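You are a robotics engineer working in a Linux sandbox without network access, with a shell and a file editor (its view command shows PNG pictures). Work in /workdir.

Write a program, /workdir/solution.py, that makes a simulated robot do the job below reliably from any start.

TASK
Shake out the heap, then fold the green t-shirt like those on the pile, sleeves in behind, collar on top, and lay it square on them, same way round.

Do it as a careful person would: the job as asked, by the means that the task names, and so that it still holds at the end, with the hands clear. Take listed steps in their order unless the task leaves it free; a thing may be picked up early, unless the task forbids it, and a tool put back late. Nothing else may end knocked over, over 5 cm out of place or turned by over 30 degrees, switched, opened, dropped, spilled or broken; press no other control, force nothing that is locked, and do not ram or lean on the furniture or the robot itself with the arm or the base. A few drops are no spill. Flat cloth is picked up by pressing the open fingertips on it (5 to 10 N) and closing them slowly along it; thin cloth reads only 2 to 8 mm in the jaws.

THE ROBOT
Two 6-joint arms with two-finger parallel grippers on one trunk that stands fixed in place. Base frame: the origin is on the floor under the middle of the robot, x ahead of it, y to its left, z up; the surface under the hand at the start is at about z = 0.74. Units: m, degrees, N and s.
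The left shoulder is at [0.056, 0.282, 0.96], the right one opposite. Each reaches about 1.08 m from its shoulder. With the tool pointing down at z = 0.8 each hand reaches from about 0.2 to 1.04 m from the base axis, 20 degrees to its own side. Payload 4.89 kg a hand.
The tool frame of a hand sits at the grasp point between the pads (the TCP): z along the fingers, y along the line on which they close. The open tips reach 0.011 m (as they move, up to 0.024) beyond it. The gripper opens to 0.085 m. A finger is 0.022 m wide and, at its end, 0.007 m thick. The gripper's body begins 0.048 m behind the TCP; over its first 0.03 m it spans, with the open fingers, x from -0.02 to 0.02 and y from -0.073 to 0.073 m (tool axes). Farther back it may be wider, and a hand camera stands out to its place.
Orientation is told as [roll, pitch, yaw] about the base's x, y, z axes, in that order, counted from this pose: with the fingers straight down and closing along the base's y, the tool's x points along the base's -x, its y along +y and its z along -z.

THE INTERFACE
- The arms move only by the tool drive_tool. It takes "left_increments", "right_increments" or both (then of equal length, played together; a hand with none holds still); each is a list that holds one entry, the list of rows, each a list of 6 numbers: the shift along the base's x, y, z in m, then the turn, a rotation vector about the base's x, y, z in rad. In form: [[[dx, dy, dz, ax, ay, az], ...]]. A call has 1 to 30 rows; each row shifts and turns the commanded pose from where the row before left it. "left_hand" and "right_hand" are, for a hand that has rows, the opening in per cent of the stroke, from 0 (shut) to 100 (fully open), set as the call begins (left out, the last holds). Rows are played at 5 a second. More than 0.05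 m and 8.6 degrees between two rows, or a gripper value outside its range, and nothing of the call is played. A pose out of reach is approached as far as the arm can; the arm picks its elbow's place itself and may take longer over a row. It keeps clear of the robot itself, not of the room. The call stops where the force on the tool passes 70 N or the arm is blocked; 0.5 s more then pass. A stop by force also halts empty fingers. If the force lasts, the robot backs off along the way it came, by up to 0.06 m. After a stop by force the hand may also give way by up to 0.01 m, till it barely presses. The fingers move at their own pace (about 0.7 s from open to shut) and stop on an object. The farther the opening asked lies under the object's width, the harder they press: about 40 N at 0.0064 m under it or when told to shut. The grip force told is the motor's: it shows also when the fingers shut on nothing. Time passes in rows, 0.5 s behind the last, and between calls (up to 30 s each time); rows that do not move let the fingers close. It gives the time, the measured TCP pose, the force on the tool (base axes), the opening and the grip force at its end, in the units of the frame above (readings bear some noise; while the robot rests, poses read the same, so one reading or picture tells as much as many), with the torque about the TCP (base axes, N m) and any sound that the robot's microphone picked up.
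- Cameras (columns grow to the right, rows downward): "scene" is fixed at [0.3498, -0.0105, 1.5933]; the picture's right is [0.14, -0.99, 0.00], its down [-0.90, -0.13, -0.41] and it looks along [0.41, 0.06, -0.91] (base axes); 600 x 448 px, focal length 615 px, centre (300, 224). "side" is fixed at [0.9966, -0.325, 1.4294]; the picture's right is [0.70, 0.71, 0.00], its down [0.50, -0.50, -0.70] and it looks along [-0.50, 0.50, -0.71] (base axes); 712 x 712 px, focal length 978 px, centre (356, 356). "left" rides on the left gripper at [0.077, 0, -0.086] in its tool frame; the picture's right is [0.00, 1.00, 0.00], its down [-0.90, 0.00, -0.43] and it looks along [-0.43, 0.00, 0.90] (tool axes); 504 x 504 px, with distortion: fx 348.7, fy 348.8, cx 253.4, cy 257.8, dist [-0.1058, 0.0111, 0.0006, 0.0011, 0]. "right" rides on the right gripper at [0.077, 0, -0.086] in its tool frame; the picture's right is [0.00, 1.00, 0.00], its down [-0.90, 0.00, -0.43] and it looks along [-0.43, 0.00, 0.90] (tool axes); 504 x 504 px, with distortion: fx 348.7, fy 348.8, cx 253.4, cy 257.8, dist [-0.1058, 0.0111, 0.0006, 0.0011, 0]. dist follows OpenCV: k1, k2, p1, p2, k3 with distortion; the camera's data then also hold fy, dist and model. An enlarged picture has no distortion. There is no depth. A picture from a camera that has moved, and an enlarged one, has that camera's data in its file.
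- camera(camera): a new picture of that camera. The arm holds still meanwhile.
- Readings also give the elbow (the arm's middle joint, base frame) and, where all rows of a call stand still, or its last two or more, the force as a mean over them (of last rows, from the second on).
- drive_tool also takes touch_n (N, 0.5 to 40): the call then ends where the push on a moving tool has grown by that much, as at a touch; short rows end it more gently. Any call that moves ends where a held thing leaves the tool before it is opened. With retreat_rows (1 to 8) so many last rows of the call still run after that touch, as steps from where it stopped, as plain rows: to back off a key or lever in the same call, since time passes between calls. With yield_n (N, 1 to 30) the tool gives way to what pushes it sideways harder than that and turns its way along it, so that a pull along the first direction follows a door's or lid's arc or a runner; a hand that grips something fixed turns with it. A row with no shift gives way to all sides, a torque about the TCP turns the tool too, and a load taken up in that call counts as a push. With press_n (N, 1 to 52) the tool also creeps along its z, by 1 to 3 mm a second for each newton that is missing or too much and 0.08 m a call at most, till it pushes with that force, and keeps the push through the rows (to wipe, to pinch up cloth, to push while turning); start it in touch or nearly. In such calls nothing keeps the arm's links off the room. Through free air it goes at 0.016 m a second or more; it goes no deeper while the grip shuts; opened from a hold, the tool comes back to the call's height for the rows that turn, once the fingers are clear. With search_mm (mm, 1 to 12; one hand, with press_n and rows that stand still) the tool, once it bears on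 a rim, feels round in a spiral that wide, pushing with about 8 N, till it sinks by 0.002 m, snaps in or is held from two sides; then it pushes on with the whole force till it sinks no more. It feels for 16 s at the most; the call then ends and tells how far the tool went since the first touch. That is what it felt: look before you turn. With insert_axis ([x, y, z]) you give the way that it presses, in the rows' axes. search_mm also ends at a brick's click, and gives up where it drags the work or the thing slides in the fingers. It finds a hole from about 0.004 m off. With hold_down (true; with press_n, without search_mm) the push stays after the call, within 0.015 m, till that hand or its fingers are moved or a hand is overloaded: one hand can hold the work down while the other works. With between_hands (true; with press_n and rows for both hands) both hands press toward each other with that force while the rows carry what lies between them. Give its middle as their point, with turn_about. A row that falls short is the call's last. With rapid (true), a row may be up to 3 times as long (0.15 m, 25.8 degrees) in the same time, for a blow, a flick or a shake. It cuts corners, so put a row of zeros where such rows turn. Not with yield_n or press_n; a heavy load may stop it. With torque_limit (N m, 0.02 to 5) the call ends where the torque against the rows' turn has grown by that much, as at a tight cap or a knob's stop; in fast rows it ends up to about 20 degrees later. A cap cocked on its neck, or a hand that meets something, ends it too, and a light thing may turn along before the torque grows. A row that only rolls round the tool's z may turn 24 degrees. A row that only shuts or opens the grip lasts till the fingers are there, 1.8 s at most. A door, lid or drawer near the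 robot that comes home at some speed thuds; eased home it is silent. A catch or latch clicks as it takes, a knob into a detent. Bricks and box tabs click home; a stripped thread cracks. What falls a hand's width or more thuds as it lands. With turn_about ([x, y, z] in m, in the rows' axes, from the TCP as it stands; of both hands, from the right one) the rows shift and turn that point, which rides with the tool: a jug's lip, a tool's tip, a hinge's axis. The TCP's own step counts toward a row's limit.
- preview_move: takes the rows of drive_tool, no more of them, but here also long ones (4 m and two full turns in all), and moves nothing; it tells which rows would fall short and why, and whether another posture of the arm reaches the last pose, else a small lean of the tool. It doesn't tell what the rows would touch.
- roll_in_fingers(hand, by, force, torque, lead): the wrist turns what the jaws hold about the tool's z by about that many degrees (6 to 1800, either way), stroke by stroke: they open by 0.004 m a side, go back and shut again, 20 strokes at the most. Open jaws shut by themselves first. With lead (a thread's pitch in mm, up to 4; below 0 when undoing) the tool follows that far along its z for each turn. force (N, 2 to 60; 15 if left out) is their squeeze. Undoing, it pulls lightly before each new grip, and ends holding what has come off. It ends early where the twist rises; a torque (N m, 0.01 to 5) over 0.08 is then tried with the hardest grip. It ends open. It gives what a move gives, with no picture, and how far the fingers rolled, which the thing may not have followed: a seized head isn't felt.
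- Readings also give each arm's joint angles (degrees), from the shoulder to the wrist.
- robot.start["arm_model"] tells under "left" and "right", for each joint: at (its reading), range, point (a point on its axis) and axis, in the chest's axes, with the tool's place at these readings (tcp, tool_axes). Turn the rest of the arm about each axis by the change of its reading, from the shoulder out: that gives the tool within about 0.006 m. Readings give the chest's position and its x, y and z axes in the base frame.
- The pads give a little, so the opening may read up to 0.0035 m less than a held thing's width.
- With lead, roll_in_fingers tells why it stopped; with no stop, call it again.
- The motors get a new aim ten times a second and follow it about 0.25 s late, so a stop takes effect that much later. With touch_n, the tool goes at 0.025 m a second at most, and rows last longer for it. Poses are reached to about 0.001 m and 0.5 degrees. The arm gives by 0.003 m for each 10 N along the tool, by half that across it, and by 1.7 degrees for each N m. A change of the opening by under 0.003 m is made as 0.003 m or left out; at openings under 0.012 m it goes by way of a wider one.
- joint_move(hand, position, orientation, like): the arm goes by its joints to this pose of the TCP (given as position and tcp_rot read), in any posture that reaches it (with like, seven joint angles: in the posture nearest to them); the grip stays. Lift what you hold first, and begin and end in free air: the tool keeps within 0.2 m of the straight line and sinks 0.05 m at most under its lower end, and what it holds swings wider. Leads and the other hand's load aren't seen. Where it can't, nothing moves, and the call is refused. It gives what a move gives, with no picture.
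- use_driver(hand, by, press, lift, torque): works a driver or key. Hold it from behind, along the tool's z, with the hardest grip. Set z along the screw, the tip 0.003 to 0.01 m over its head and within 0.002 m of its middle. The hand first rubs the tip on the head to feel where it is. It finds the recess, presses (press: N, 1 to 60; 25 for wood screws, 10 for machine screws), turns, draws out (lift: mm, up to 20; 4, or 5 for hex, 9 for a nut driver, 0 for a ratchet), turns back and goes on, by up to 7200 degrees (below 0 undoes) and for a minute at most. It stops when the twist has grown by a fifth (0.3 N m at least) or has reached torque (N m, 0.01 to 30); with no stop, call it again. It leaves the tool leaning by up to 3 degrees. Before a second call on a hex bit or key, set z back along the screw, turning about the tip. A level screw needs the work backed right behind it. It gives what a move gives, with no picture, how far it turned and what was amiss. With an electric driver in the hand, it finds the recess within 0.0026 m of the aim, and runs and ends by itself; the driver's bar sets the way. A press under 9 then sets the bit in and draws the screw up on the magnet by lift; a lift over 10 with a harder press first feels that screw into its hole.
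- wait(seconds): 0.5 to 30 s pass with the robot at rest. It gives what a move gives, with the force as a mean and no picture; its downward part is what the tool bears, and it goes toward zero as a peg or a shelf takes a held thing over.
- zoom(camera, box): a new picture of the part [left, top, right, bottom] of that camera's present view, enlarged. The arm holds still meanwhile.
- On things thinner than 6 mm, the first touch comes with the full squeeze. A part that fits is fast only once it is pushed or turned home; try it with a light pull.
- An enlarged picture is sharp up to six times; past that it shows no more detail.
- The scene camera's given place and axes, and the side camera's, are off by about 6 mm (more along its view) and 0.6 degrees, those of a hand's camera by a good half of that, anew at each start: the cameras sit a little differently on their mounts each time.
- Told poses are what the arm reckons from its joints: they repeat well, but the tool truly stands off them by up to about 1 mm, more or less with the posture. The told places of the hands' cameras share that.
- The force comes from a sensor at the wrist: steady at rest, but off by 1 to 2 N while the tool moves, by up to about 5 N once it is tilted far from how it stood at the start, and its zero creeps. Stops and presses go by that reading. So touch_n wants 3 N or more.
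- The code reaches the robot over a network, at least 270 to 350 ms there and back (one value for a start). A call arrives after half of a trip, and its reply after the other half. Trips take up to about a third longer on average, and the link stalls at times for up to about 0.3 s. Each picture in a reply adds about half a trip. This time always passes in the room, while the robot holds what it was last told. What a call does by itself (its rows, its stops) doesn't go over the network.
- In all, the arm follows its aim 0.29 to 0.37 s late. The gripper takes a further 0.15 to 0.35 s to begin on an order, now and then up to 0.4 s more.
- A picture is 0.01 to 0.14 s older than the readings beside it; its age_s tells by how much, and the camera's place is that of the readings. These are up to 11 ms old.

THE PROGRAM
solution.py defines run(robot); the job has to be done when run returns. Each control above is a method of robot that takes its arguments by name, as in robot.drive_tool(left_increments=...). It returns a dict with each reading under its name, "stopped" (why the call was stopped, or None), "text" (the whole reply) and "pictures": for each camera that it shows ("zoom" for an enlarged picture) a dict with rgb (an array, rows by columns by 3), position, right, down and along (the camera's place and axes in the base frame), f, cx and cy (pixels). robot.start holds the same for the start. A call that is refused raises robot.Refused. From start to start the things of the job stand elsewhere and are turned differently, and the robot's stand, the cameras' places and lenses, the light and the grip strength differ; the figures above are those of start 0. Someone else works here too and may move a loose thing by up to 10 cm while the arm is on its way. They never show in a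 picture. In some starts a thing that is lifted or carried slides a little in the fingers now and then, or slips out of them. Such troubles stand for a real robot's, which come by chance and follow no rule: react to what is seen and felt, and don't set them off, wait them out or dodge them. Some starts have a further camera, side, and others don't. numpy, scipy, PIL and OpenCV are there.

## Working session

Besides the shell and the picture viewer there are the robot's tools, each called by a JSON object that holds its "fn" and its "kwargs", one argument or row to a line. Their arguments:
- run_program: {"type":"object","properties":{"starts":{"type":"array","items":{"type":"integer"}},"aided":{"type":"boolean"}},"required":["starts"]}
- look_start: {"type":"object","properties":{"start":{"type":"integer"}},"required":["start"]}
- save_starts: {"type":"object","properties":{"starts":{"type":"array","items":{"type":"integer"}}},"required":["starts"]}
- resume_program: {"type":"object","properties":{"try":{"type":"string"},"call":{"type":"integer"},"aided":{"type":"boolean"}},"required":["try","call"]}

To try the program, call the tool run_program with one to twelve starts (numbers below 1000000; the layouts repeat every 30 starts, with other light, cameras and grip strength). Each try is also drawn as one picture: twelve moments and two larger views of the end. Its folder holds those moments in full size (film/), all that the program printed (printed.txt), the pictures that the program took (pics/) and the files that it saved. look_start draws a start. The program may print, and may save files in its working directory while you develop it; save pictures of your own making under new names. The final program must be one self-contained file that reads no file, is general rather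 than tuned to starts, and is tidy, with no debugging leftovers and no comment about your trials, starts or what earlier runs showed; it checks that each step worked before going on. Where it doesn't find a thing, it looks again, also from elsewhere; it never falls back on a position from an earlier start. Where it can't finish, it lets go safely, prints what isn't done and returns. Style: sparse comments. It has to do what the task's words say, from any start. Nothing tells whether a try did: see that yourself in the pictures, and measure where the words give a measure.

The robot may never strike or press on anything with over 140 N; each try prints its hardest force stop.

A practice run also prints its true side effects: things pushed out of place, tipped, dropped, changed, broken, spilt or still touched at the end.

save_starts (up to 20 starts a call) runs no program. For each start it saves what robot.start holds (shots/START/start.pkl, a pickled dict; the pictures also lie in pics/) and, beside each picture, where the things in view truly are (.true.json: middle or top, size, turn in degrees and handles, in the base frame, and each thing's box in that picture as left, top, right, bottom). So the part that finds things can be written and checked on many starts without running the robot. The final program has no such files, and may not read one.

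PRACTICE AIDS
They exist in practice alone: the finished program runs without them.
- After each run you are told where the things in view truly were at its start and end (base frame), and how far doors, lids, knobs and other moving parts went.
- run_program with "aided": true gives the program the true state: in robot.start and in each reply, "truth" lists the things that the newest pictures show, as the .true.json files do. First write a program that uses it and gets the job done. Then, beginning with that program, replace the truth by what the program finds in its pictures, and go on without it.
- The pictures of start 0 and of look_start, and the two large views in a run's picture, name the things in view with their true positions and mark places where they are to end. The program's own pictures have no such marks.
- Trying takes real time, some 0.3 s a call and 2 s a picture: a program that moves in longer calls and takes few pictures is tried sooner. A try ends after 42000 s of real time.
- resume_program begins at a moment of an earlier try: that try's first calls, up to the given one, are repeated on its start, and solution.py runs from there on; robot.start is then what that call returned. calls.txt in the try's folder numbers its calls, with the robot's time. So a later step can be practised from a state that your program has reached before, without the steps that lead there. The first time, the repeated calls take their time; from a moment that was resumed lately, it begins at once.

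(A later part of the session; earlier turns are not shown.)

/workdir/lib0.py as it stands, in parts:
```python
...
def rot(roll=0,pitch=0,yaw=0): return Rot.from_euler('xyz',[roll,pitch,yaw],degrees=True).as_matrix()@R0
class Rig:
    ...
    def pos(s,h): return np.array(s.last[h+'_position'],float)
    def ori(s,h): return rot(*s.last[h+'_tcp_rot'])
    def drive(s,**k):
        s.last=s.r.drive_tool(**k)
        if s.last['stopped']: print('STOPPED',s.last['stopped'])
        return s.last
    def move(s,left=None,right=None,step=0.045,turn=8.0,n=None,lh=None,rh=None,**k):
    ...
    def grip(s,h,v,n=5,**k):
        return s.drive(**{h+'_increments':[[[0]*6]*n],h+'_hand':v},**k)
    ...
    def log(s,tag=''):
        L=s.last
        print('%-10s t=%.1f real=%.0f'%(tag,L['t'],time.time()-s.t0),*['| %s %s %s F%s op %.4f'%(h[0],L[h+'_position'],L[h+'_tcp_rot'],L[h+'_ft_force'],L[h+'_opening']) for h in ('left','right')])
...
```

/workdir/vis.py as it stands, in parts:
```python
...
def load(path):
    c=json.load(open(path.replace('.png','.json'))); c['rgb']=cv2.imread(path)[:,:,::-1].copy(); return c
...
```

View /workdir/pics/v.png

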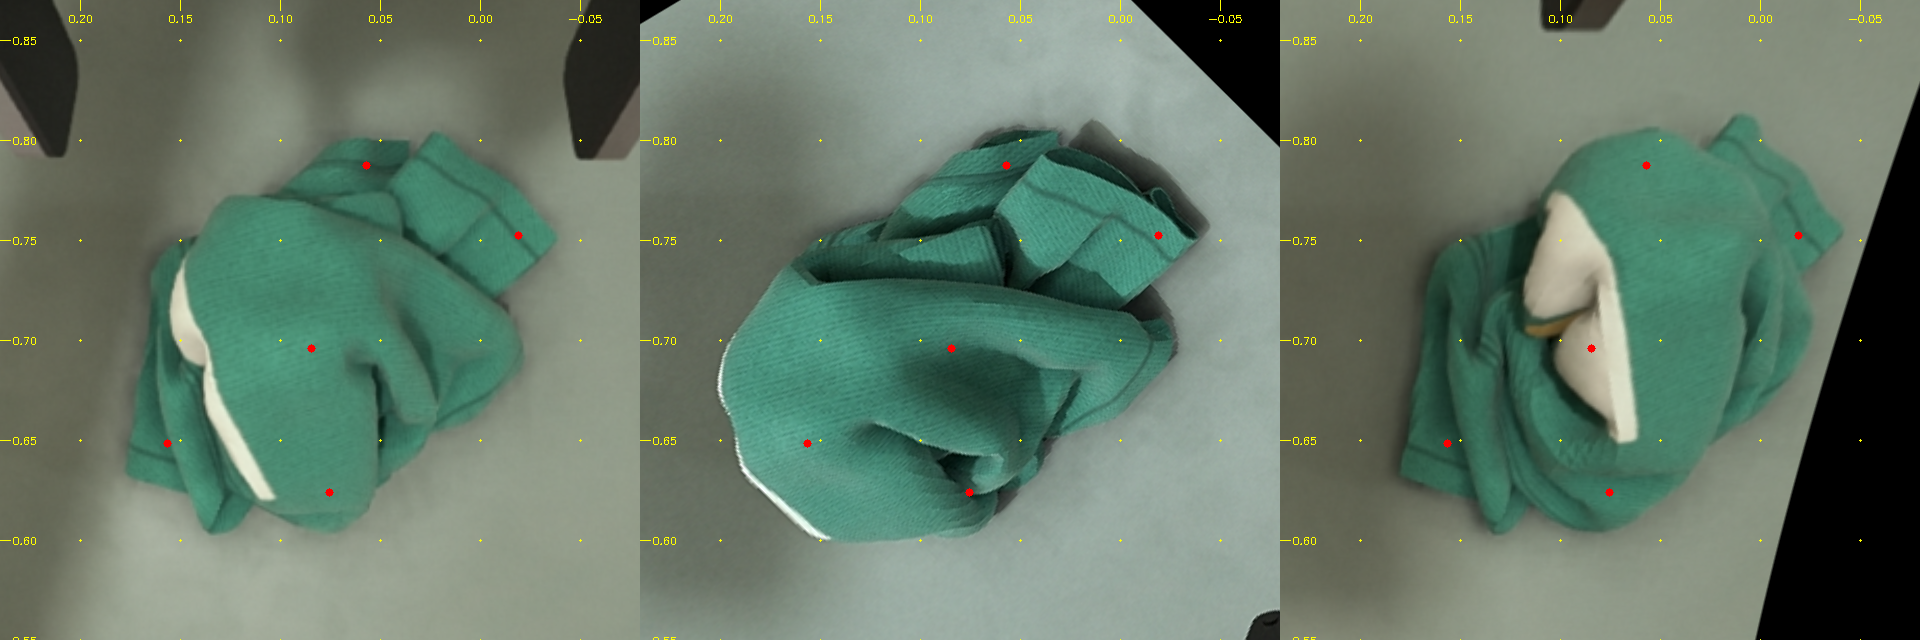

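```bash
cd /workdir; cat lib0.py > solution.py; cat >> solution.py <<'E'
def run(robot):
    g=Rig(robot)
    print('wall',time.time())
    c=robot.start['truth'][0]['centre']
    x,y=c[0],c[1]+0.32
    g.move(left=([x,y,0.80],rot(0,0,0)),right=([x+0.2,y-0.6,0.95],rot(0,0,0)),lh=50); g.log('over')
    g.move(left=[x,y,0.772]); g.log('near')
    g.drive(left_increments=[[[0]*6]*3],press_n=7); g.log('press3')
    g.drive(left_increments=[[[0]*6]*3],press_n=7); g.log('press3')
    r=g.drive(left_increments=[[[0]*6]*1],press_n=7,left_hand=0); g.log('shut1'); print(r['text'])
    g.drive(left_increments=[[[0]*6]*1],press_n=7); g.log('still')
    g.move(left=[x,y,0.80]); g.log('up')
    g.grip('left',100,1); g.log('open1')
    g.grip('left',0,1); g.log('shut1')
    g.grip('left',100,2); g.log('open2')
    g.grip('left',0,2); g.log('shut2')
    g.move(left=[x,y,0.78],lh=100,n=4); g.log('open moving')
    g.move(left=[x,y,0.74],touch_n=5); g.log('touch open')
    g.drive(left_increments=[[[0]*6]*5],press_n=7,left_hand=0); g.log('shut5')
    g.move(left=[x,y,1.1],rapid=True,step=0.14); g.log('rapid up')
    g.move(left=[x,y-0.3,1.1],rapid=True,step=0.14); g.log('rapid y')
    g.move(left=([x,y,1.1],rot(0,0,70)),rapid=True,step=0.1,turn=24); g.log('rapid turn')
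    g.drive(left_increments=[[[0,0,0.1,0,0,0],[0]*6,[0,0,-0.1,0,0,0],[0]*6]*2],rapid=True); g.log('shake')
    g.move(left=([x,y,1.0],rot(0,0,0)),rapid=True,step=0.1,turn=24); g.log('back')
    for tgt,R in [([1.0,0.1,0.77],rot(0,0,0)),([1.0,0.1,0.77],rot(0,-30,0)),([0.85,-0.3,0.81],rot(0,-40,-40)),([0.3,0.1,0.77],rot())]:
        d=np.r_[np.array(tgt)-g.pos('left'),Rot.from_matrix(R@g.ori('left').T).as_rotvec()]
        r=robot.preview_move(left_increments=[[d.tolist()]]); print(tgt,r['text'][:600],list(r.keys()))
    print('wall',time.time())
E
```

```text
(no output)
```

{"fn": "run_program", "kwargs": {
  "starts": [0,27,10,13],
  "aided": true
}}

```text
start 0: the program ran to its end; ended at 39 s after 23 calls; force stops 0; side effects: none; picture: runs/004_start0/film.png
truly, at the start (base frame, m): green t-shirt middle [0.703, 0.079, 0.772], its own corners (two of the hem, then the upper outer ends) [[0.624, 0.075, 0.741], [0.696, 0.084, 0.741], [0.752, -0.019, 0.741], [0.648, 0.156, 0.741]], the middle of its top edge [0.787, 0.057, 0.745], 21% lying open; folded blue t-shirt middle [0.612, -0.264, 0.779], turned -78.0 degrees; folded yellow t-shirt middle [0.622, -0.252, 0.758], turned -81.0 degrees; linen board middle [0.616, -0.259, 0.744], turned -79.0 degrees
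truly, at the end (base frame, m): green t-shirt middle [0.703, 0.079, 0.772], its own corners (two of the hem, then the upper outer ends) [[0.624, 0.075, 0.741], [0.696, 0.084, 0.741], [0.752, -0.019, 0.741], [0.648, 0.156, 0.741]], the middle of its top edge [0.787, 0.057, 0.745], 21% lying open; folded blue t-shirt middle [0.612, -0.264, 0.779], turned -78.0 degrees; folded yellow t-shirt middle [0.622, -0.252, 0.758], turned -81.0 degrees; linen board middle [0.616, -0.259, 0.744], turned -79.0 degrees
 -0.2008, 0.9504] [0.0, 0.0, 0.0] F[-0.3, 0.1, -0.1] op 0.0851
open moving t=21.6 real=87 | l [0.7029, 0.3992, 0.78] [0.0, 0.0, 0.0] F[-0.1, -0.2, 0.5] op 0.0848 | r [0.9031, -0.2008, 0.9504] [0.0, 0.0, 0.0] F[-0.5, 0.1, -0.6] op 0.0851
STOPPED stopped in row 1 (left hand): the force on the tool changed by as much as was asked; the commanded pose now lies on the row's line, as far along as the tool got
touch open t=24.0 real=95 | l [0.703, 0.3993, 0.7514] [0.0, 0.0, 0.0] F[-0.5, -0.8, 2.8] op 0.0851 | r [0.9031, -0.2009, 0.9504] [0.0, 0.0, 0.0] F[-0.2, -0.1, -0.2] op 0.0851
STOPPED stopped in row 1 (left hand): the held thing left the tool; the commanded pose is now the measured one
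shut5      t=26.4 real=104 | l [0.7036, 0.399, 0.7645] [0.1, -0.1, 0.0] F[-0.9, -0.6, 3.1] op 0.0000 | r [0.9031, -0.2009, 0.9504] [0.0, 0.0, 0.0] F[-0.1, -0.1, -0.1] op 0.0851
rapid up   t=28.1 real=111 | l [0.7034, 0.3991, 1.0998] [0.1, -0.4, 0.0] F[-0.1, -0.3, 0.1] op 0.0000 | r [0.9029, -0.2007, 0.9506] [0.0, 0.0, 0.0] F[-0.4, -0.2, 0.1] op 0.0851
rapid y    t=29.8 real=117 | l [0.7031, 0.0977, 1.0992] [0.2, -0.3, -0.1] F[-0.1, 0.0, 0.3] op 0.0000 | r [0.9028, -0.201, 0.9499] [0.0, 0.0, -0.1] F[-0.1, 0.4, -0.2] op 0.0851
rapid turn t=32.3 real=129 | l [0.7037, 0.3996, 1.1003] [-0.3, -0.1, 69.8] F[-0.1, -0.8, -0.1] op 0.0000 | r [0.9029, -0.2002, 0.9503] [0.0, 0.0, 0.0] F[-0.2, 0.2, -0.7] op 0.0851
shake      t=35.8 real=145 | l [0.704, 0.4005, 1.0993] [-0.3, -0.1, 69.8] F[0.3, -0.2, 0.0] op 0.0000 | r [0.9029, -0.2, 0.9503] [0.0, 0.0, 0.0] F[-0.2, 0.3, -0.8] op 0.0851
back       t=37.3 real=151 | l [0.7028, 0.3992, 1.0007] [0.1, 0.3, 0.0] F[-0.2, 0.0, 0.6] op 0.0000 | r [0.9027, -0.2001, 0.9505] [0.0, 0.0, 0.0] F[-0.2, 0.0, -0.5] op 0.0851
[1.0, 0.1, 0.77] left hand would fall short: row 1 (row 1: joint 3 at its end (1 is at the shoulder); short by 0.09 m and 0.0 degrees; no clear posture reaches the last pose from here) ['stopped', 'text', 'left hand would fall short', 'truth', 'pictures']
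[1.0, 0.1, 0.77] every row is in reach ['stopped', 'text', 'every row is in reach', 'truth', 'pictures']
[0.85, -0.3, 0.81] left hand would fall short: row 1 (row 1: joint 3 at its end (1 is at the shoulder); short by 0.014 m and 1.0 degrees; no clear posture reaches the last pose from here) ['stopped', 'text', 'left hand would fall short', 'truth', 'pictures']
[0.3, 0.1, 0.77] every row is in reach ['stopped', 'text', 'every row is in reach', 'truth', 'pictures']
wall 1798475045.447255

start 27: the program ran to its end; ended at 38 s after 23 calls; force stops 0; side effects: none; picture: runs/004_start27/film.png
truly, at the start (base frame, m): green t-shirt middle [0.697, 0.061, 0.772], its own corners (two of the hem, then the upper outer ends) [[0.776, 0.065, 0.741], [0.704, 0.056, 0.741], [0.648, 0.159, 0.741], [0.752, -0.016, 0.741]], the middle of its top edge [0.613, 0.083, 0.745], 20% lying open; folded blue t-shirt middle [0.665, -0.335, 0.779], turned -89.0 degrees; folded yellow t-shirt middle [0.675, -0.331, 0.758], turned -91.0 degrees; linen board middle [0.67, -0.33, 0.744], turned -90.0 degrees
truly, at the end (base frame, m): green t-shirt middle [0.697, 0.061, 0.772], its own corners (two of the hem, then the upper outer ends) [[0.776, 0.065, 0.741], [0.704, 0.056, 0.741], [0.648, 0.159, 0.741], [0.752, -0.016, 0.741]], the middle of its top edge [0.613, 0.083, 0.745], 20% lying open; folded blue t-shirt middle [0.665, -0.335, 0.779], turned -89.0 degrees; folded yellow t-shirt middle [0.675, -0.331, 0.758], turned -91.0 degrees; linen board middle [0.67, -0.33, 0.744], turned -90.0 degrees
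01] [-0.2, -0.1, 0.1] F[-0.6, -0.6, -0.2] op 0.0853
open moving t=21.0 real=83 | l [0.6967, 0.3811, 0.7798] [0.0, 0.0, 0.0] F[0.3, 0.2, 0.5] op 0.0853 | r [0.8966, -0.2186, 0.9501] [-0.2, -0.1, 0.1] F[-0.8, -0.2, -0.4] op 0.0853
STOPPED stopped in row 1 (left hand): the force on the tool changed by as much as was asked; the commanded pose now lies on the row's line, as far along as the tool got
touch open t=23.4 real=92 | l [0.6965, 0.3811, 0.7507] [0.0, 0.0, 0.0] F[-0.3, -0.4, 1.3] op 0.0853 | r [0.8966, -0.2186, 0.95] [-0.2, -0.1, 0.1] F[-0.1, -0.1, 0.2] op 0.0853
STOPPED stopped in row 1 (left hand): the held thing left the tool; the commanded pose is now the measured one
shut5      t=26.1 real=104 | l [0.6976, 0.3815, 0.764] [-0.2, -0.1, 0.0] F[0.1, 0.5, 0.5] op 0.0104 | r [0.8965, -0.2186, 0.9502] [-0.2, -0.1, 0.1] F[-0.1, -0.2, 0.4] op 0.0853
rapid up   t=27.6 real=109 | l [0.6972, 0.3811, 1.0988] [-0.2, -0.2, 0.0] F[0.1, 0.1, -0.7] op 0.0000 | r [0.8966, -0.2181, 0.9499] [-0.3, -0.1, 0.1] F[-0.4, -0.1, 0.3] op 0.0853
rapid y    t=29.2 real=115 | l [0.6961, 0.0798, 1.1003] [0.0, -0.1, -0.1] F[0.2, 0.3, -0.3] op 0.0000 | r [0.8962, -0.2194, 0.9497] [-0.2, -0.1, 0.0] F[-0.3, 0.5, -0.2] op 0.0853
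rapid turn t=31.7 real=127 | l [0.6984, 0.3803, 1.1003] [0.0, 0.0, 69.9] F[-0.2, 0.3, -0.3] op 0.0000 | r [0.8963, -0.2185, 0.95] [-0.2, -0.1, 0.1] F[-0.6, -0.5, 0.1] op 0.0853
shake      t=35.1 real=144 | l [0.6984, 0.3815, 1.1006] [0.0, 0.0, 69.9] F[0.2, 0.3, -0.1] op 0.0000 | r [0.8964, -0.2184, 0.9501] [-0.2, -0.1, 0.1] F[-0.4, 0.3, 0.2] op 0.0853
back       t=36.6 real=150 | l [0.6968, 0.3812, 0.9992] [-0.2, -0.2, 0.0] F[-0.4, 0.2, 0.4] op 0.0000 | r [0.8963, -0.2185, 0.9501] [-0.2, -0.1, 0.1] F[-0.3, 0.2, 0.7] op 0.0853
[1.0, 0.1, 0.77] left hand would fall short: row 1 (row 1: joint 3 at its end (1 is at the shoulder); short by 0.09 m and 0.0 degrees; no clear posture reaches the last pose from here) ['stopped', 'text', 'left hand would fall short', 'truth', 'pictures']
[1.0, 0.1, 0.77] every row is in reach ['stopped', 'text', 'every row is in reach', 'truth', 'pictures']
[0.85, -0.3, 0.81] left hand would fall short: row 1 (row 1: joint 3 at its end (1 is at the shoulder); short by 0.014 m and 1.0 degrees; no clear posture reaches the last pose from here) ['stopped', 'text', 'left hand would fall short', 'truth', 'pictures']
[0.3, 0.1, 0.77] every row is in reach ['stopped', 'text', 'every row is in reach', 'truth', 'pictures']
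wall 1798475043.1007686

start 10: the program ran to its end; ended at 39 s after 23 calls; force stops 0; side effects: none; picture: runs/004_start10/film.png
truly, at the start (base frame, m): green t-shirt middle [0.753, 0.079, 0.772], its own corners (two of the hem, then the upper outer ends) [[0.674, 0.075, 0.741], [0.746, 0.084, 0.741], [0.802, -0.019, 0.741], [0.698, 0.156, 0.741]], the middle of its top edge [0.837, 0.057, 0.745], 21% lying open; folded blue t-shirt middle [0.715, -0.335, 0.779], turned -89.0 degrees; folded yellow t-shirt middle [0.725, -0.331, 0.758], turned -91.0 degrees; linen board middle [0.72, -0.33, 0.744], turned -90.0 degrees
truly, at the end (base frame, m): green t-shirt middle [0.753, 0.079, 0.772], its own corners (two of the hem, then the upper outer ends) [[0.674, 0.075, 0.741], [0.746, 0.084, 0.741], [0.802, -0.019, 0.741], [0.698, 0.156, 0.741]], the middle of its top edge [0.837, 0.057, 0.745], 21% lying open; folded blue t-shirt middle [0.715, -0.335, 0.779], turned -89.0 degrees; folded yellow t-shirt middle [0.725, -0.331, 0.758], turned -91.0 degrees; linen board middle [0.72, -0.33, 0.744], turned -90.0 degrees
083, 0.9562] [0.0, -0.1, -0.1] F[0.0, 0.0, -0.1] op 0.0852
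open moving t=22.2 real=88 | l [0.7524, 0.3991, 0.7796] [0.0, 0.0, 0.0] F[-0.5, -0.2, 0.7] op 0.0852 | r [0.9263, -0.2083, 0.9562] [0.0, -0.1, -0.1] F[0.1, -0.2, 0.1] op 0.0852
STOPPED stopped in row 1 (left hand): the force on the tool changed by as much as was asked; the commanded pose now lies on the row's line, as far along as the tool got
touch open t=24.6 real=97 | l [0.7527, 0.3982, 0.7509] [0.0, 0.0, 0.0] F[-0.8, -0.8, 1.2] op 0.0852 | r [0.9263, -0.2083, 0.9562] [0.0, -0.1, -0.1] F[0.0, 0.2, -0.2] op 0.0852
STOPPED stopped in row 1 (left hand): the held thing left the tool; the commanded pose is now the measured one
shut5      t=27.7 real=108 | l [0.7533, 0.3988, 0.7639] [0.0, -0.1, 0.0] F[-0.4, -0.6, 0.5] op 0.0000 | r [0.9262, -0.2083, 0.9562] [0.0, -0.1, -0.1] F[0.1, -0.3, 0.1] op 0.0852
rapid up   t=29.5 real=117 | l [0.7532, 0.3993, 1.1001] [0.0, -0.3, 0.0] F[0.1, -0.2, -0.3] op 0.0000 | r [0.9262, -0.2081, 0.9562] [0.0, -0.1, -0.1] F[0.0, 0.1, 0.0] op 0.0852
rapid y    t=31.2 real=124 | l [0.7529, 0.0981, 1.0997] [0.2, -0.2, 0.0] F[0.1, -0.1, -0.2] op 0.0000 | r [0.9261, -0.2087, 0.9563] [0.0, 0.0, -0.1] F[-0.2, 0.4, -0.2] op 0.0852
rapid turn t=33.0 real=132 | l [0.753, 0.4012, 1.1004] [-0.2, 0.3, 70.1] F[0.2, 0.5, 0.7] op 0.0000 | r [0.9265, -0.2078, 0.9561] [0.0, -0.1, 0.0] F[0.0, -0.1, -0.3] op 0.0852
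shake      t=35.7 real=143 | l [0.753, 0.4002, 1.1005] [0.0, 0.1, 70.0] F[-0.4, 0.2, 0.3] op 0.0000 | r [0.926, -0.2081, 0.9562] [0.0, 0.0, -0.1] F[0.1, 0.2, -0.1] op 0.0852
back       t=37.3 real=148 | l [0.7535, 0.3988, 0.9998] [-0.3, 0.0, -0.1] F[0.3, -0.2, 0.3] op 0.0000 | r [0.9262, -0.208, 0.9561] [0.0, 0.0, -0.1] F[0.1, 0.3, 0.0] op 0.0852
[1.0, 0.1, 0.77] left hand would fall short: row 1 (row 1: joint 3 at its end (1 is at the shoulder); short by 0.098 m and 0.0 degrees; no clear posture reaches the last pose from here) ['stopped', 'text', 'left hand would fall short', 'truth', 'pictures']
[1.0, 0.1, 0.77] every row is in reach ['stopped', 'text', 'every row is in reach', 'truth', 'pictures']
[0.85, -0.3, 0.81] left hand would fall short: row 1 (row 1: joint 3 at its end (1 is at the shoulder); short by 0.014 m and 1.0 degrees; no clear posture reaches the last pose from here) ['stopped', 'text', 'left hand would fall short', 'truth', 'pictures']
[0.3, 0.1, 0.77] every row is in reach ['stopped', 'text', 'every row is in reach', 'truth', 'pictures']
wall 1798475043.1137705

start 13: the program ran to its end; ended at 40 s after 23 calls; force stops 0; side effects: none; picture: runs/004_start13/film.png
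truly, at the start (base frame, m): green t-shirt middle [0.747, 0.011, 0.772], its own corners (two of the hem, then the upper outer ends) [[0.826, 0.016, 0.741], [0.754, 0.007, 0.741], [0.698, 0.109, 0.741], [0.802, -0.066, 0.741]], the middle of its top edge [0.663, 0.033, 0.745], 20% lying open; folded blue t-shirt middle [0.666, -0.383, 0.779], turned -84.0 degrees; folded yellow t-shirt middle [0.678, -0.375, 0.758], turned -87.0 degrees; linen board middle [0.67, -0.378, 0.744], turned -86.0 degrees
truly, at the end (base frame, m): green t-shirt middle [0.747, 0.011, 0.772], its own corners (two of the hem, then the upper outer ends) [[0.826, 0.016, 0.741], [0.754, 0.007, 0.741], [0.698, 0.109, 0.741], [0.802, -0.066, 0.741]], the middle of its top edge [0.663, 0.033, 0.745], 20% lying open; folded blue t-shirt middle [0.666, -0.383, 0.779], turned -84.0 degrees; folded yellow t-shirt middle [0.678, -0.375, 0.758], turned -87.0 degrees; linen board middle [0.67, -0.378, 0.744], turned -86.0 degrees
2698, 0.9503] [0.0, -0.1, 0.0] F[-0.1, 0.1, 0.6] op 0.0853
open moving t=21.7 real=91 | l [0.747, 0.3305, 0.7799] [-0.1, -0.1, 0.0] F[0.0, 0.4, 0.3] op 0.0853 | r [0.9412, -0.2699, 0.9503] [0.0, -0.1, 0.0] F[-0.1, 0.2, 0.4] op 0.0853
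STOPPED stopped in row 1 (left hand): the force on the tool changed by as much as was asked; the commanded pose now lies on the row's line, as far along as the tool got
touch open t=24.2 real=101 | l [0.7471, 0.3317, 0.7516] [0.0, -0.1, 0.0] F[0.3, -0.2, 0.9] op 0.0853 | r [0.9412, -0.2698, 0.9502] [0.0, -0.1, 0.0] F[-0.3, -0.1, 0.3] op 0.0853
STOPPED stopped in row 1 (left hand): the held thing left the tool; the commanded pose is now the measured one
shut5      t=27.5 real=116 | l [0.7473, 0.3309, 0.7646] [0.0, 0.0, -0.1] F[-2.1, -0.2, 3.2] op 0.0000 | r [0.941, -0.2699, 0.9504] [0.0, -0.1, 0.0] F[-0.8, 0.2, 0.1] op 0.0853
rapid up   t=29.0 real=122 | l [0.7473, 0.3311, 1.0989] [0.0, -0.1, -0.1] F[0.3, 0.0, -0.3] op 0.0000 | r [0.9412, -0.2698, 0.9496] [0.0, -0.1, 0.0] F[-0.4, 0.1, -0.1] op 0.0853
rapid y    t=31.5 real=129 | l [0.7481, 0.0323, 1.1007] [-0.1, 0.0, -0.1] F[0.1, -0.3, 0.0] op 0.0000 | r [0.9408, -0.2699, 0.9505] [0.0, 0.0, 0.0] F[-0.7, 0.3, 0.4] op 0.0853
rapid turn t=33.2 real=138 | l [0.7463, 0.3316, 1.1006] [0.0, 0.1, 70.2] F[0.0, 0.0, 0.0] op 0.0000 | r [0.9412, -0.2691, 0.9505] [0.0, -0.1, 0.1] F[-0.2, 0.1, 0.4] op 0.0853
shake      t=36.6 real=150 | l [0.7463, 0.3296, 1.0996] [0.1, -0.1, 69.9] F[-0.4, 0.3, -0.1] op 0.0000 | r [0.9412, -0.2698, 0.9505] [0.0, -0.1, 0.0] F[-0.5, 0.5, 0.4] op 0.0853
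back       t=38.2 real=158 | l [0.7474, 0.3318, 1.0004] [0.1, 0.1, -0.1] F[-0.1, 0.2, 0.2] op 0.0000 | r [0.9411, -0.2699, 0.9506] [0.0, -0.1, 0.0] F[-0.8, 0.2, 0.8] op 0.0853
[1.0, 0.1, 0.77] left hand would fall short: row 1 (row 1: joint 3 at its end (1 is at the shoulder); short by 0.093 m and 0.0 degrees; no clear posture reaches the last pose from here) ['stopped', 'text', 'left hand would fall short', 'truth', 'pictures']
[1.0, 0.1, 0.77] every row is in reach ['stopped', 'text', 'every row is in reach', 'truth', 'pictures']
[0.85, -0.3, 0.81] left hand would fall short: row 1 (row 1: joint 3 at its end (1 is at the shoulder); short by 0.014 m and 1.0 degrees; no clear posture reaches the last pose from here) ['stopped', 'text', 'left hand would fall short', 'truth', 'pictures']
[0.3, 0.1, 0.77] every row is in reach ['stopped', 'text', 'every row is in reach', 'truth', 'pictures']
wall 1798475051.6180832
```

```bash
cd /workdir/runs; ls; grep wall */printed.txt; cat $(ls -d *_start0 | tail -1)/printed.txt
```

```text
003_start0
004_start0
004_start10
004_start13
004_start27
004_start0/printed.txt:wall 1798474888.6600242
004_start0/printed.txt:wall 1798475045.447255
004_start10/printed.txt:wall 1798474887.8603616
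004_start10/printed.txt:wall 1798475043.1137705
004_start13/printed.txt:wall 1798474887.0895643
004_start13/printed.txt:wall 1798475051.6180832
004_start27/printed.txt:wall 1798474887.0890634
004_start27/printed.txt:wall 1798475043.1007686
wall 1798474888.6600242
over       t=2.4 real=9 | l [0.7027, 0.3989, 0.7998] [0.0, 0.0, 0.1] F[0.0, -0.2, 0.0] op 0.0428 | r [0.903, -0.2008, 0.9489] [0.0, 0.1, 0.0] F[-0.1, 0.3, -0.4] op 0.0851
near       t=3.6 real=14 | l [0.703, 0.3986, 0.7724] [0.1, -0.1, 0.1] F[0.1, 0.0, 0.6] op 0.0428 | r [0.903, -0.2008, 0.9505] [0.0, 0.0, 0.0] F[-0.3, 0.3, 0.0] op 0.0851
press3     t=5.2 real=19 | l [0.7028, 0.3983, 0.7649] [0.1, -0.1, 0.0] F[-0.3, -0.6, 0.8] op 0.0428 | r [0.9031, -0.2008, 0.9504] [0.0, 0.0, 0.0] F[0.3, 0.2, -0.3] op 0.0851
press3     t=6.7 real=25 | l [0.703, 0.3982, 0.7628] [0.1, -0.1, 0.1] F[-2.5, -0.3, 9.1] op 0.0428 | r [0.9029, -0.2009, 0.9506] [0.0, 0.0, 0.0] F[0.0, 0.5, -0.2] op 0.0851
shut1      t=8.8 real=33 | l [0.703, 0.3983, 0.7645] [0.1, -0.1, 0.0] F[-2.1, -0.3, 7.9] op 0.0000 | r [0.9029, -0.2009, 0.9505] [0.0, 0.0, 0.0] F[-0.1, 0.3, 0.0] op 0.0851
t: 8.8
left_position: [0.703, 0.3983, 0.7645]
left_tcp_rot: [0.1, -0.1, 0.0]
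left_ft_force: [-2.1, -0.3, 7.9]
left_moment: [0.03, 0.07, -0.01]
left_opening: 0.0
left_grip_force: 32.7
left_joint angles: [-10.1, 38.2, 0.0, 99.0, 137.3, 90.0, -10.0]
left_elbow: [0.3199, 0.459, 1.294]
right_position: [0.9029, -0.2009, 0.9505]
right_tcp_rot: [0.0, 0.0, 0.0]
right_ft_force: [-0.1, 0.3, 0.0]
right_moment: [-0.04, -0.03, 0.0]
right_opening: 0.0851
right_grip_force: 0.0
right_joint angles: [5.7, 60.3, 0.0, 26.5, 86.8, 90.0, 5.7]
right_elbow: [0.4269, -0.376, 1.1697]
left joints allow a turn about the tool's z of: [160.0, -180.0]
chest position: [-0.0003, -0.0002, 0.96]
chest axes: [[1.0, 0.0, 0.0002], [0.0, 1.0, 0.0001], [-0.0002, -0.0001, 1.0]]
still      t=9.9 real=37 | l [0.703, 0.3983, 0.7645] [0.1, -0.1, 0.0] F[-0.8, -0.1, 6.1] op 0.0000 | r [0.903, -0.2009, 0.9505] [0.0, 0.0, 0.0] F[-0.1, 0.1, -0.1] op 0.0851
up         t=11.1 real=41 | l [0.7028, 0.3994, 0.7972] [0.0, -0.1, 0.1] F[-0.1, -0.4, 0.1] op 0.0000 | r [0.9032, -0.2008, 0.9502] [0.0, 0.0, 0.0] F[-0.4, -0.1, -0.4] op 0.0851
open1      t=13.1 real=50 | l [0.7029, 0.3991, 0.7974] [0.1, -0.1, 0.0] F[-0.2, -0.1, -0.1] op 0.0851 | r [0.9031, -0.2008, 0.9504] [0.0, 0.0, 0.0] F[-0.5, 0.0, -0.4] op 0.0851
shut1      t=15.2 real=59 | l [0.7029, 0.3991, 0.7974] [0.1, -0.1, 0.0] F[-0.2, -0.3, -0.1] op 0.0000 | r [0.9031, -0.2008, 0.9504] [0.0, 0.0, 0.0] F[-0.6, -0.1, -0.3] op 0.0851
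open2      t=17.5 real=69 | l [0.7029, 0.3991, 0.7974] [0.1, -0.1, 0.0] F[-0.1, -0.1, 0.0] op 0.0851 | r [0.9031, -0.2008, 0.9504] [0.0, 0.0, 0.0] F[-0.4, 0.0, -0.4] op 0.0851
shut2      t=19.9 real=79 | l [0.7029, 0.3991, 0.7974] [0.1, -0.1, 0.0] F[-0.3, -0.1, -0.2] op 0.0000 | r [0.9031, -0.2008, 0.9504] [0.0, 0.0, 0.0] F[-0.3, 0.1, -0.1] op 0.0851
open moving t=21.6 real=87 | l [0.7029, 0.3992, 0.78] [0.0, 0.0, 0.0] F[-0.1, -0.2, 0.5] op 0.0848 | r [0.9031, -0.2008, 0.9504] [0.0, 0.0, 0.0] F[-0.5, 0.1, -0.6] op 0.0851
STOPPED stopped in row 1 (left hand): the force on the tool changed by as much as was asked; the commanded pose now lies on the row's line, as far along as the tool got
touch open t=24.0 real=95 | l [0.703, 0.3993, 0.7514] [0.0, 0.0, 0.0] F[-0.5, -0.8, 2.8] op 0.0851 | r [0.9031, -0.2009, 0.9504] [0.0, 0.0, 0.0] F[-0.2, -0.1, -0.2] op 0.0851
STOPPED stopped in row 1 (left hand): the held thing left the tool; the commanded pose is now the measured one
shut5      t=26.4 real=104 | l [0.7036, 0.399, 0.7645] [0.1, -0.1, 0.0] F[-0.9, -0.6, 3.1] op 0.0000 | r [0.9031, -0.2009, 0.9504] [0.0, 0.0, 0.0] F[-0.1, -0.1, -0.1] op 0.0851
rapid up   t=28.1 real=111 | l [0.7034, 0.3991, 1.0998] [0.1, -0.4, 0.0] F[-0.1, -0.3, 0.1] op 0.0000 | r [0.9029, -0.2007, 0.9506] [0.0, 0.0, 0.0] F[-0.4, -0.2, 0.1] op 0.0851
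rapid y    t=29.8 real=117 | l [0.7031, 0.0977, 1.0992] [0.2, -0.3, -0.1] F[-0.1, 0.0, 0.3] op 0.0000 | r [0.9028, -0.201, 0.9499] [0.0, 0.0, -0.1] F[-0.1, 0.4, -0.2] op 0.0851
rapid turn t=32.3 real=129 | l [0.7037, 0.3996, 1.1003] [-0.3, -0.1, 69.8] F[-0.1, -0.8, -0.1] op 0.0000 | r [0.9029, -0.2002, 0.9503] [0.0, 0.0, 0.0] F[-0.2, 0.2, -0.7] op 0.0851
shake      t=35.8 real=145 | l [0.704, 0.4005, 1.0993] [-0.3, -0.1, 69.8] F[0.3, -0.2, 0.0] op 0.0000 | r [0.9029, -0.2, 0.9503] [0.0, 0.0, 0.0] F[-0.2, 0.3, -0.8] op 0.0851
back       t=37.3 real=151 | l [0.7028, 0.3992, 1.0007] [0.1, 0.3, 0.0] F[-0.2, 0.0, 0.6] op 0.0000 | r [0.9027, -0.2001, 0.9505] [0.0, 0.0, 0.0] F[-0.2, 0.0, -0.5] op 0.0851
[1.0, 0.1, 0.77] left hand would fall short: row 1 (row 1: joint 3 at its end (1 is at the shoulder); short by 0.09 m and 0.0 degrees; no clear posture reaches the last pose from here) ['stopped', 'text', 'left hand would fall short', 'truth', 'pictures']
[1.0, 0.1, 0.77] every row is in reach ['stopped', 'text', 'every row is in reach', 'truth', 'pictures']
[0.85, -0.3, 0.81] left hand would fall short: row 1 (row 1: joint 3 at its end (1 is at the shoulder); short by 0.014 m and 1.0 degrees; no clear posture reaches the last pose from here) ['stopped', 'text', 'left hand would fall short', 'truth', 'pictures']
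[0.3, 0.1, 0.77] every row is in reach ['stopped', 'text', 'every row is in reach', 'truth', 'pictures']
wall 1798475045.447255
```

```bash
cd /workdir; python3 - <<'E'
import pickle
K={}
for i in range(30):
    s=pickle.load(open(f'shots/{i}/start.pkl','rb')); K[i]=tuple(s['left_position'])+tuple(s['right_position'])
open('keys.py','w').write('KEYS=%r\n'%K+'''
def start_no(robot):
    v=np.r_[robot.start['left_position'],robot.start['right_position']]
    return min(KEYS,key=lambda k:np.abs(np.array(KEYS[k])-v).sum())
''')
E
cat > lib1.py <<'E'
import numpy as np, cv2, time, pickle
from scipy.spatial.transform import Rotation as Rot
R0=np.diag([-1.,1,-1])
HANDS=('left','right')
UP=np.array([0,0,1.])
BASE={'left':np.array([0.06,0.42,0.96]),'right':np.array([0.06,-0.42,0.96])}
def rot(roll=0,pitch=0,yaw=0): return Rot.from_euler('xyz',[roll,pitch,yaw],degrees=True).as_matrix()@R0
def unit(v): v=np.asarray(v,float); return v/np.linalg.norm(v)
def v3(p,z): return np.array([p[0],p[1],z],float)
def extension(h,p,R):
    w=np.asarray(p)-0.242*R[:,2]-BASE[h]
    r=np.hypot(w[0],w[1]); sg=1 if h=='left' else -1
    a=np.arctan2(w[1],w[0])+sg*np.arcsin(min(1,0.134/r))
    u=np.array([np.cos(a),np.sin(a),0]); n=np.cross(UP,u)
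    a5=np.cross(R[:,2],n); a5=unit(a5)
    w1=w-0.1*a5
    return np.hypot(w1@u,w1[2])
def lean(h,p,R,limit=0.775,most=85):
    d=unit(v3(np.asarray(p)-BASE[h],0)); ax=np.cross(d,UP)
    best=None
    for t in np.arange(0,most+1,1.0):
        Q=Rot.from_rotvec(ax*np.radians(t)).as_matrix()@R
        e=extension(h,p,Q)
        if e<=limit: return Q
        if best is None or e<best[0]: best=(e,Q)
    return best[1]
class Rig:
    def __init__(s,robot):
        s.r=robot; s.last=robot.start; s.t0=time.time(); s.f=open('log.txt','w'); s.sync(); s.n=0; s.pn=0
    def sync(s,hs=HANDS):
        if not hasattr(s,'cmd'): s.cmd={}
        for h in hs: s.cmd[h]=(s.pos(h),s.ori(h))
    def say(s,*a): print(*a,file=s.f,flush=True)
    def pos(s,h): return np.array(s.last[h+'_position'],float)
    def ori(s,h): return rot(*s.last[h+'_tcp_rot'])
    def drive(s,tag='',**k):
        s.last=s.r.drive_tool(**k); s.n+=1
        s.log(tag)
        return s.last
    def play(s,paths,tag='',grip={},**k):
        """paths: hand -> list of (p,R) per row"""
        n=max(len(v) for v in paths.values())
        paths={h:v+[v[-1]]*(n-len(v)) for h,v in paths.items()}
        for i in range(0,n,30):
            a={}
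            for h,v in paths.items():
                p,R=s.cmd[h]; rows=[]
                for q,Q in v[i:i+30]:
                    rows.append(np.r_[q-p,Rot.from_matrix(Q@R.T).as_rotvec()].tolist()); p,R=q,Q
                s.cmd[h]=(p,R); a[h+'_increments']=[rows]
                if h in grip and i==0: a[h+'_hand']=float(grip[h])
            r=s.drive(tag,**a,**k)
            if r['stopped'] or 'press_n' in k: s.sync(list(paths))
            for h in paths:
                if np.linalg.norm(s.cmd[h][0]-s.pos(h))>0.01: s.say('   OFF',h,s.cmd[h][0].round(3)); s.sync([h])
            if r['stopped']: break
        return r
    def plan(s,legs,step=0.048,turn=8.3,start=None):
        """legs: list of dict hand->(p,R) with optional n / step"""
        hs=[h for h in HANDS if any(h in l for l in legs)]
        cur={h:(start or s.cmd)[h] for h in hs}; out={h:[] for h in hs}
        for l in legs:
            tgt={}
            for h in hs:
                g=l.get(h,cur[h]); p,R=g if isinstance(g,tuple) else (g,None)
                tgt[h]=(cur[h][0] if p is None else np.array(p,float),cur[h][1] if R is None else R)
            rv={h:Rot.from_matrix(tgt[h][1]@cur[h][1].T).as_rotvec() for h in hs}
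            n=max(l.get('n',1),*[int(np.ceil(max(np.linalg.norm(tgt[h][0]-cur[h][0])/l.get('step',step),np.degrees(np.linalg.norm(rv[h]))/turn)-1e-6)) for h in hs])
            for i in range(1,n+1):
                for h in hs: out[h].append((cur[h][0]+(tgt[h][0]-cur[h][0])*i/n,Rot.from_rotvec(rv[h]*i/n).as_matrix()@cur[h][1]))
            cur=tgt
        return out
    def go(s,*legs,tag='',grip={},rapid=False,**k):
        if rapid: return s.play(s.plan(legs,0.145,25),tag,grip,rapid=True,**k)
        return s.play(s.plan(legs),tag,grip,**k)
    def hold(s,hs,n=1,tag='',grip={},**k):
        return s.play({h:[s.cmd[h]]*n for h in hs},tag,grip,**k)
    def cam(s,c,tag=''):
        r=s.r.camera(camera=c); s.n+=1; s.tr=r.get('truth')
        p=r['pictures'][c]; s.pn+=1
        pickle.dump({k:v for k,v in p.items() if k!='rgb'},open('c%02d_%s_%s.pkl'%(s.pn,tag,c),'wb')); cv2.imwrite('c%02d_%s_%s.png'%(s.pn,tag,c),p['rgb'][:,:,::-1])
        s.say('%d cam'%s.n,c,tag,s.ts(s.tr)); return p
    def shirt(s,t=None):
        t=t or s.last.get('truth') or []
        for x in t:
            if 'green' in x['name']: return x
    def ts(s,t):
        x=s.shirt(t)
        return '' if x is None else 'own %s neck %s open %s top %s'%(x.get('own_corners'),x.get('neck'),x.get('lies_open'),x.get('top_z'))
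    def log(s,tag=''):
        L=s.last
        s.say('%d %-8s t=%.1f r=%.0f'%(s.n,tag,L['t'],time.time()-s.t0),*['| %s F%s op%.1f'%(np.round(L[h+'_position'],3).tolist(),L[h+'_ft_force'],1000*L[h+'_opening']) for h in HANDS],('STOP '+L['stopped'][:75]) if L['stopped'] else '')
        s.say('      ',s.ts(L.get('truth')))
def yaw_for(close_dir,near=0):
    a=np.degrees(np.arctan2(close_dir[1],close_dir[0]))-90
    return (a-near+90)%180-90+near
def tip(w): return 0.0245-(0.0569-np.sqrt(0.05715**2-(w/2-0.0055)**2))
E
cat > e1.py <<'E'
#            A grasp, B grasp, shake, lay
VAR={4:('gather','across','none','drag'),7:('gather','along','vert','drag'),9:('corner','across','vert','fling'),12:('corner','along','fore','drag'),
     14:('perp','across','fore','fling'),15:('corner','diag','vert','edge'),25:('gather','diag','slack','fling'),27:('perp','along','slack','drag'),29:('corner','across','slack','edge'),
     0:('corner','across','vert','drag'),10:('gather','across','fore','edge'),2:('corner','diag','slack','fling')}
def run(robot):
    g=Rig(robot); no=start_no(robot); A,B,shake,lay=VAR[no]; g.say(no,VAR[no])
    t=g.shirt(); c=np.array(t['centre'][:2]); sg=1 if t['neck'][0]>c[0] else -1
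    W=lambda x,y:c+sg*(np.array([x,y])-[0.703,0.079])
    ga={'gather':(W(0.766,0.0),(1,1),0.085),'corner':(W(0.747,-0.022),(1,1),0.045),'perp':(W(0.760,-0.018),(1,-1),0.05)}[A]
    gb={'across':(W(0.648,0.178),(0.15,1),0.042),'along':(W(0.652,0.168),(1,-0.15),0.05),'diag':(W(0.640,0.173),(-1,1),0.042)}[B]
    G={'right':ga,'left':gb} if sg>0 else {'right':gb,'left':ga}
    R={h:rot(0,0,yaw_for(G[h][1])) for h in HANDS}
    g.go({h:(v3(G[h][0],0.90),R[h]) for h in HANDS},{h:v3(G[h][0],0.74+tip(G[h][2])+0.012) for h in HANDS},tag='over',grip={h:G[h][2]/0.085*100 for h in HANDS})
    g.go({h:v3(G[h][0],0.74+tip(G[h][2])+0.002) for h in HANDS}|{'n':2},{'n':2},tag='press',press_n=7)
    g.hold(HANDS,1,'shut',{h:0 for h in HANDS},press_n=7)
    edge=round((c[0]-0.25)/0.05)*0.05
    yc=c[1]+0.15
    X=0.68
    def both(x,z,w,yy=None):
        o={}
        for h,s in (('left',1),('right',-1)):
            p=np.array([x,(yc if yy is None else yy)+s*w/2,z]); o[h]=(p,lean(h,p,rot(0,0,0)))
        return o
    g.go({h:g.cmd[h][0]+[0,0,0.1] for h in HANDS},both(X,1.22,0.36,c[1]+0.05),tag='lift')
    g.cam('scene','lift'); g.cam('side','lift')
    yc=c[1]+0.05
    g.go({h:g.cmd[h][0]+[0,s*0.13,0] for h,s in (('left',1),('right',-1))}|{'n':13},tag='stretch',touch_n=3.5)
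    w=g.pos('left')[1]-g.pos('right')[1]; g.say('width',w); w-=0.01
    g.cam('scene','str'); g.cam('side','str')
    yc=c[1]+0.17
    g.go(both(X,1.22,w),tag='side')
    P=dict(g.cmd)
    def off(d,dw=0): return {h:P[h][0]+d+np.array([0,s*dw/2,0]) for h,s in (('left',1),('right',-1))}
    if shake=='vert': g.go(*[off([0,0,0.06]),{},off([0,0,-0.06]),{}]*2,off([0,0,0]),rapid=True,tag='shake')
    if shake=='fore': g.go(*[off([-0.12,0,0]),{},off([0.02,0,0]),{}]*2,off([0,0,0]),rapid=True,tag='shake')
    if shake=='slack': g.go(*[off([0,0,-0.05],-0.16),{},off([0,0,0.05]),{}]*2,off([0,0,0]),rapid=True,tag='shake')
    g.cam('scene','shk'); g.cam('side','shk')
    if lay=='drag':
        g.go(both(0.92,1.2,w),{'n':2},both(0.9,1.12,w),both(edge+0.1,0.80,w),both(edge+0.04,0.775,w),tag='lay')
    if lay=='fling':
        g.go(both(0.45,1.22,w),{'n':2},tag='back')
        g.go(both(0.85,1.2,w)|{'n':3},{},both(0.62,0.88,w),both(edge+0.08,0.79,w)|{'n':2},both(edge+0.04,0.775,w)|{'n':2},rapid=True,tag='lay')
    if lay=='edge':
        g.go(both(edge-0.08,1.22,w),both(edge-0.08,0.86,w),both(edge+0.1,0.80,w),both(edge+0.42,0.775,w),tag='lay')
    g.hold(HANDS,1,'open',{h:60 for h in HANDS})
    g.go({h:g.cmd[h][0]+[0,0,0.06] for h in HANDS},{'left':([edge+0.25,yc+0.08,1.2],rot(0,15,0)),'right':([0.5,-0.35,1.1],rot())},rapid=True,tag='away')
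    g.cam('left','end'); g.cam('scene','end'); g.cam('side','end')
E
cat lib1.py keys.py e1.py > solution.py
python3 - <<'E'
import sys; sys.path.insert(0,'/workdir')
from lib1 import *
print(extension('left',[0.6692,0.27,1.0439],rot()), np.hypot(0.5723-0.06,0.326))
print(extension('right',[0.693,-0.2273,0.9358],rot()),np.hypot(np.hypot(0.6051-0.06,0.42-0.3629),0.218))
print(extension('left',[1.0,0.1,0.77],rot()),extension('left',[1.0,0.1,0.77],rot(0,-30,0)),extension('left',[0.85,-0.3,0.81],rot(0,-40,-40)))
for p in ([0.92,0.0,1.2],[0.85,0,1.2],[0.68,0,1.22],[0.92,0.0,0.775]):
    Q=lean('right',p,rot()); print(p,np.degrees(np.arccos(-Q[2,2])),extension('right',p,Q))
print(tip(0.085),tip(0.0428),tip(0))
E
```

```text
0.607697147462919 0.6072291906685646
0.5896685082104232 0.5898460985714832
0.8854205474772323 0.7824617947505074 0.8273318060536642
[0.92, 0.0, 1.2] 46.99999999999999 0.7746970429292502
[0.85, 0, 1.2] 32.99999999999999 0.7720125052438961
[0.68, 0, 1.22] 8.000000000000027 0.7748097105926308
[0.92, 0.0, 0.775] 18.999999999999996 0.7734273664606012
0.011155969740094175 0.022493647173420714 0.024484729936952325
```

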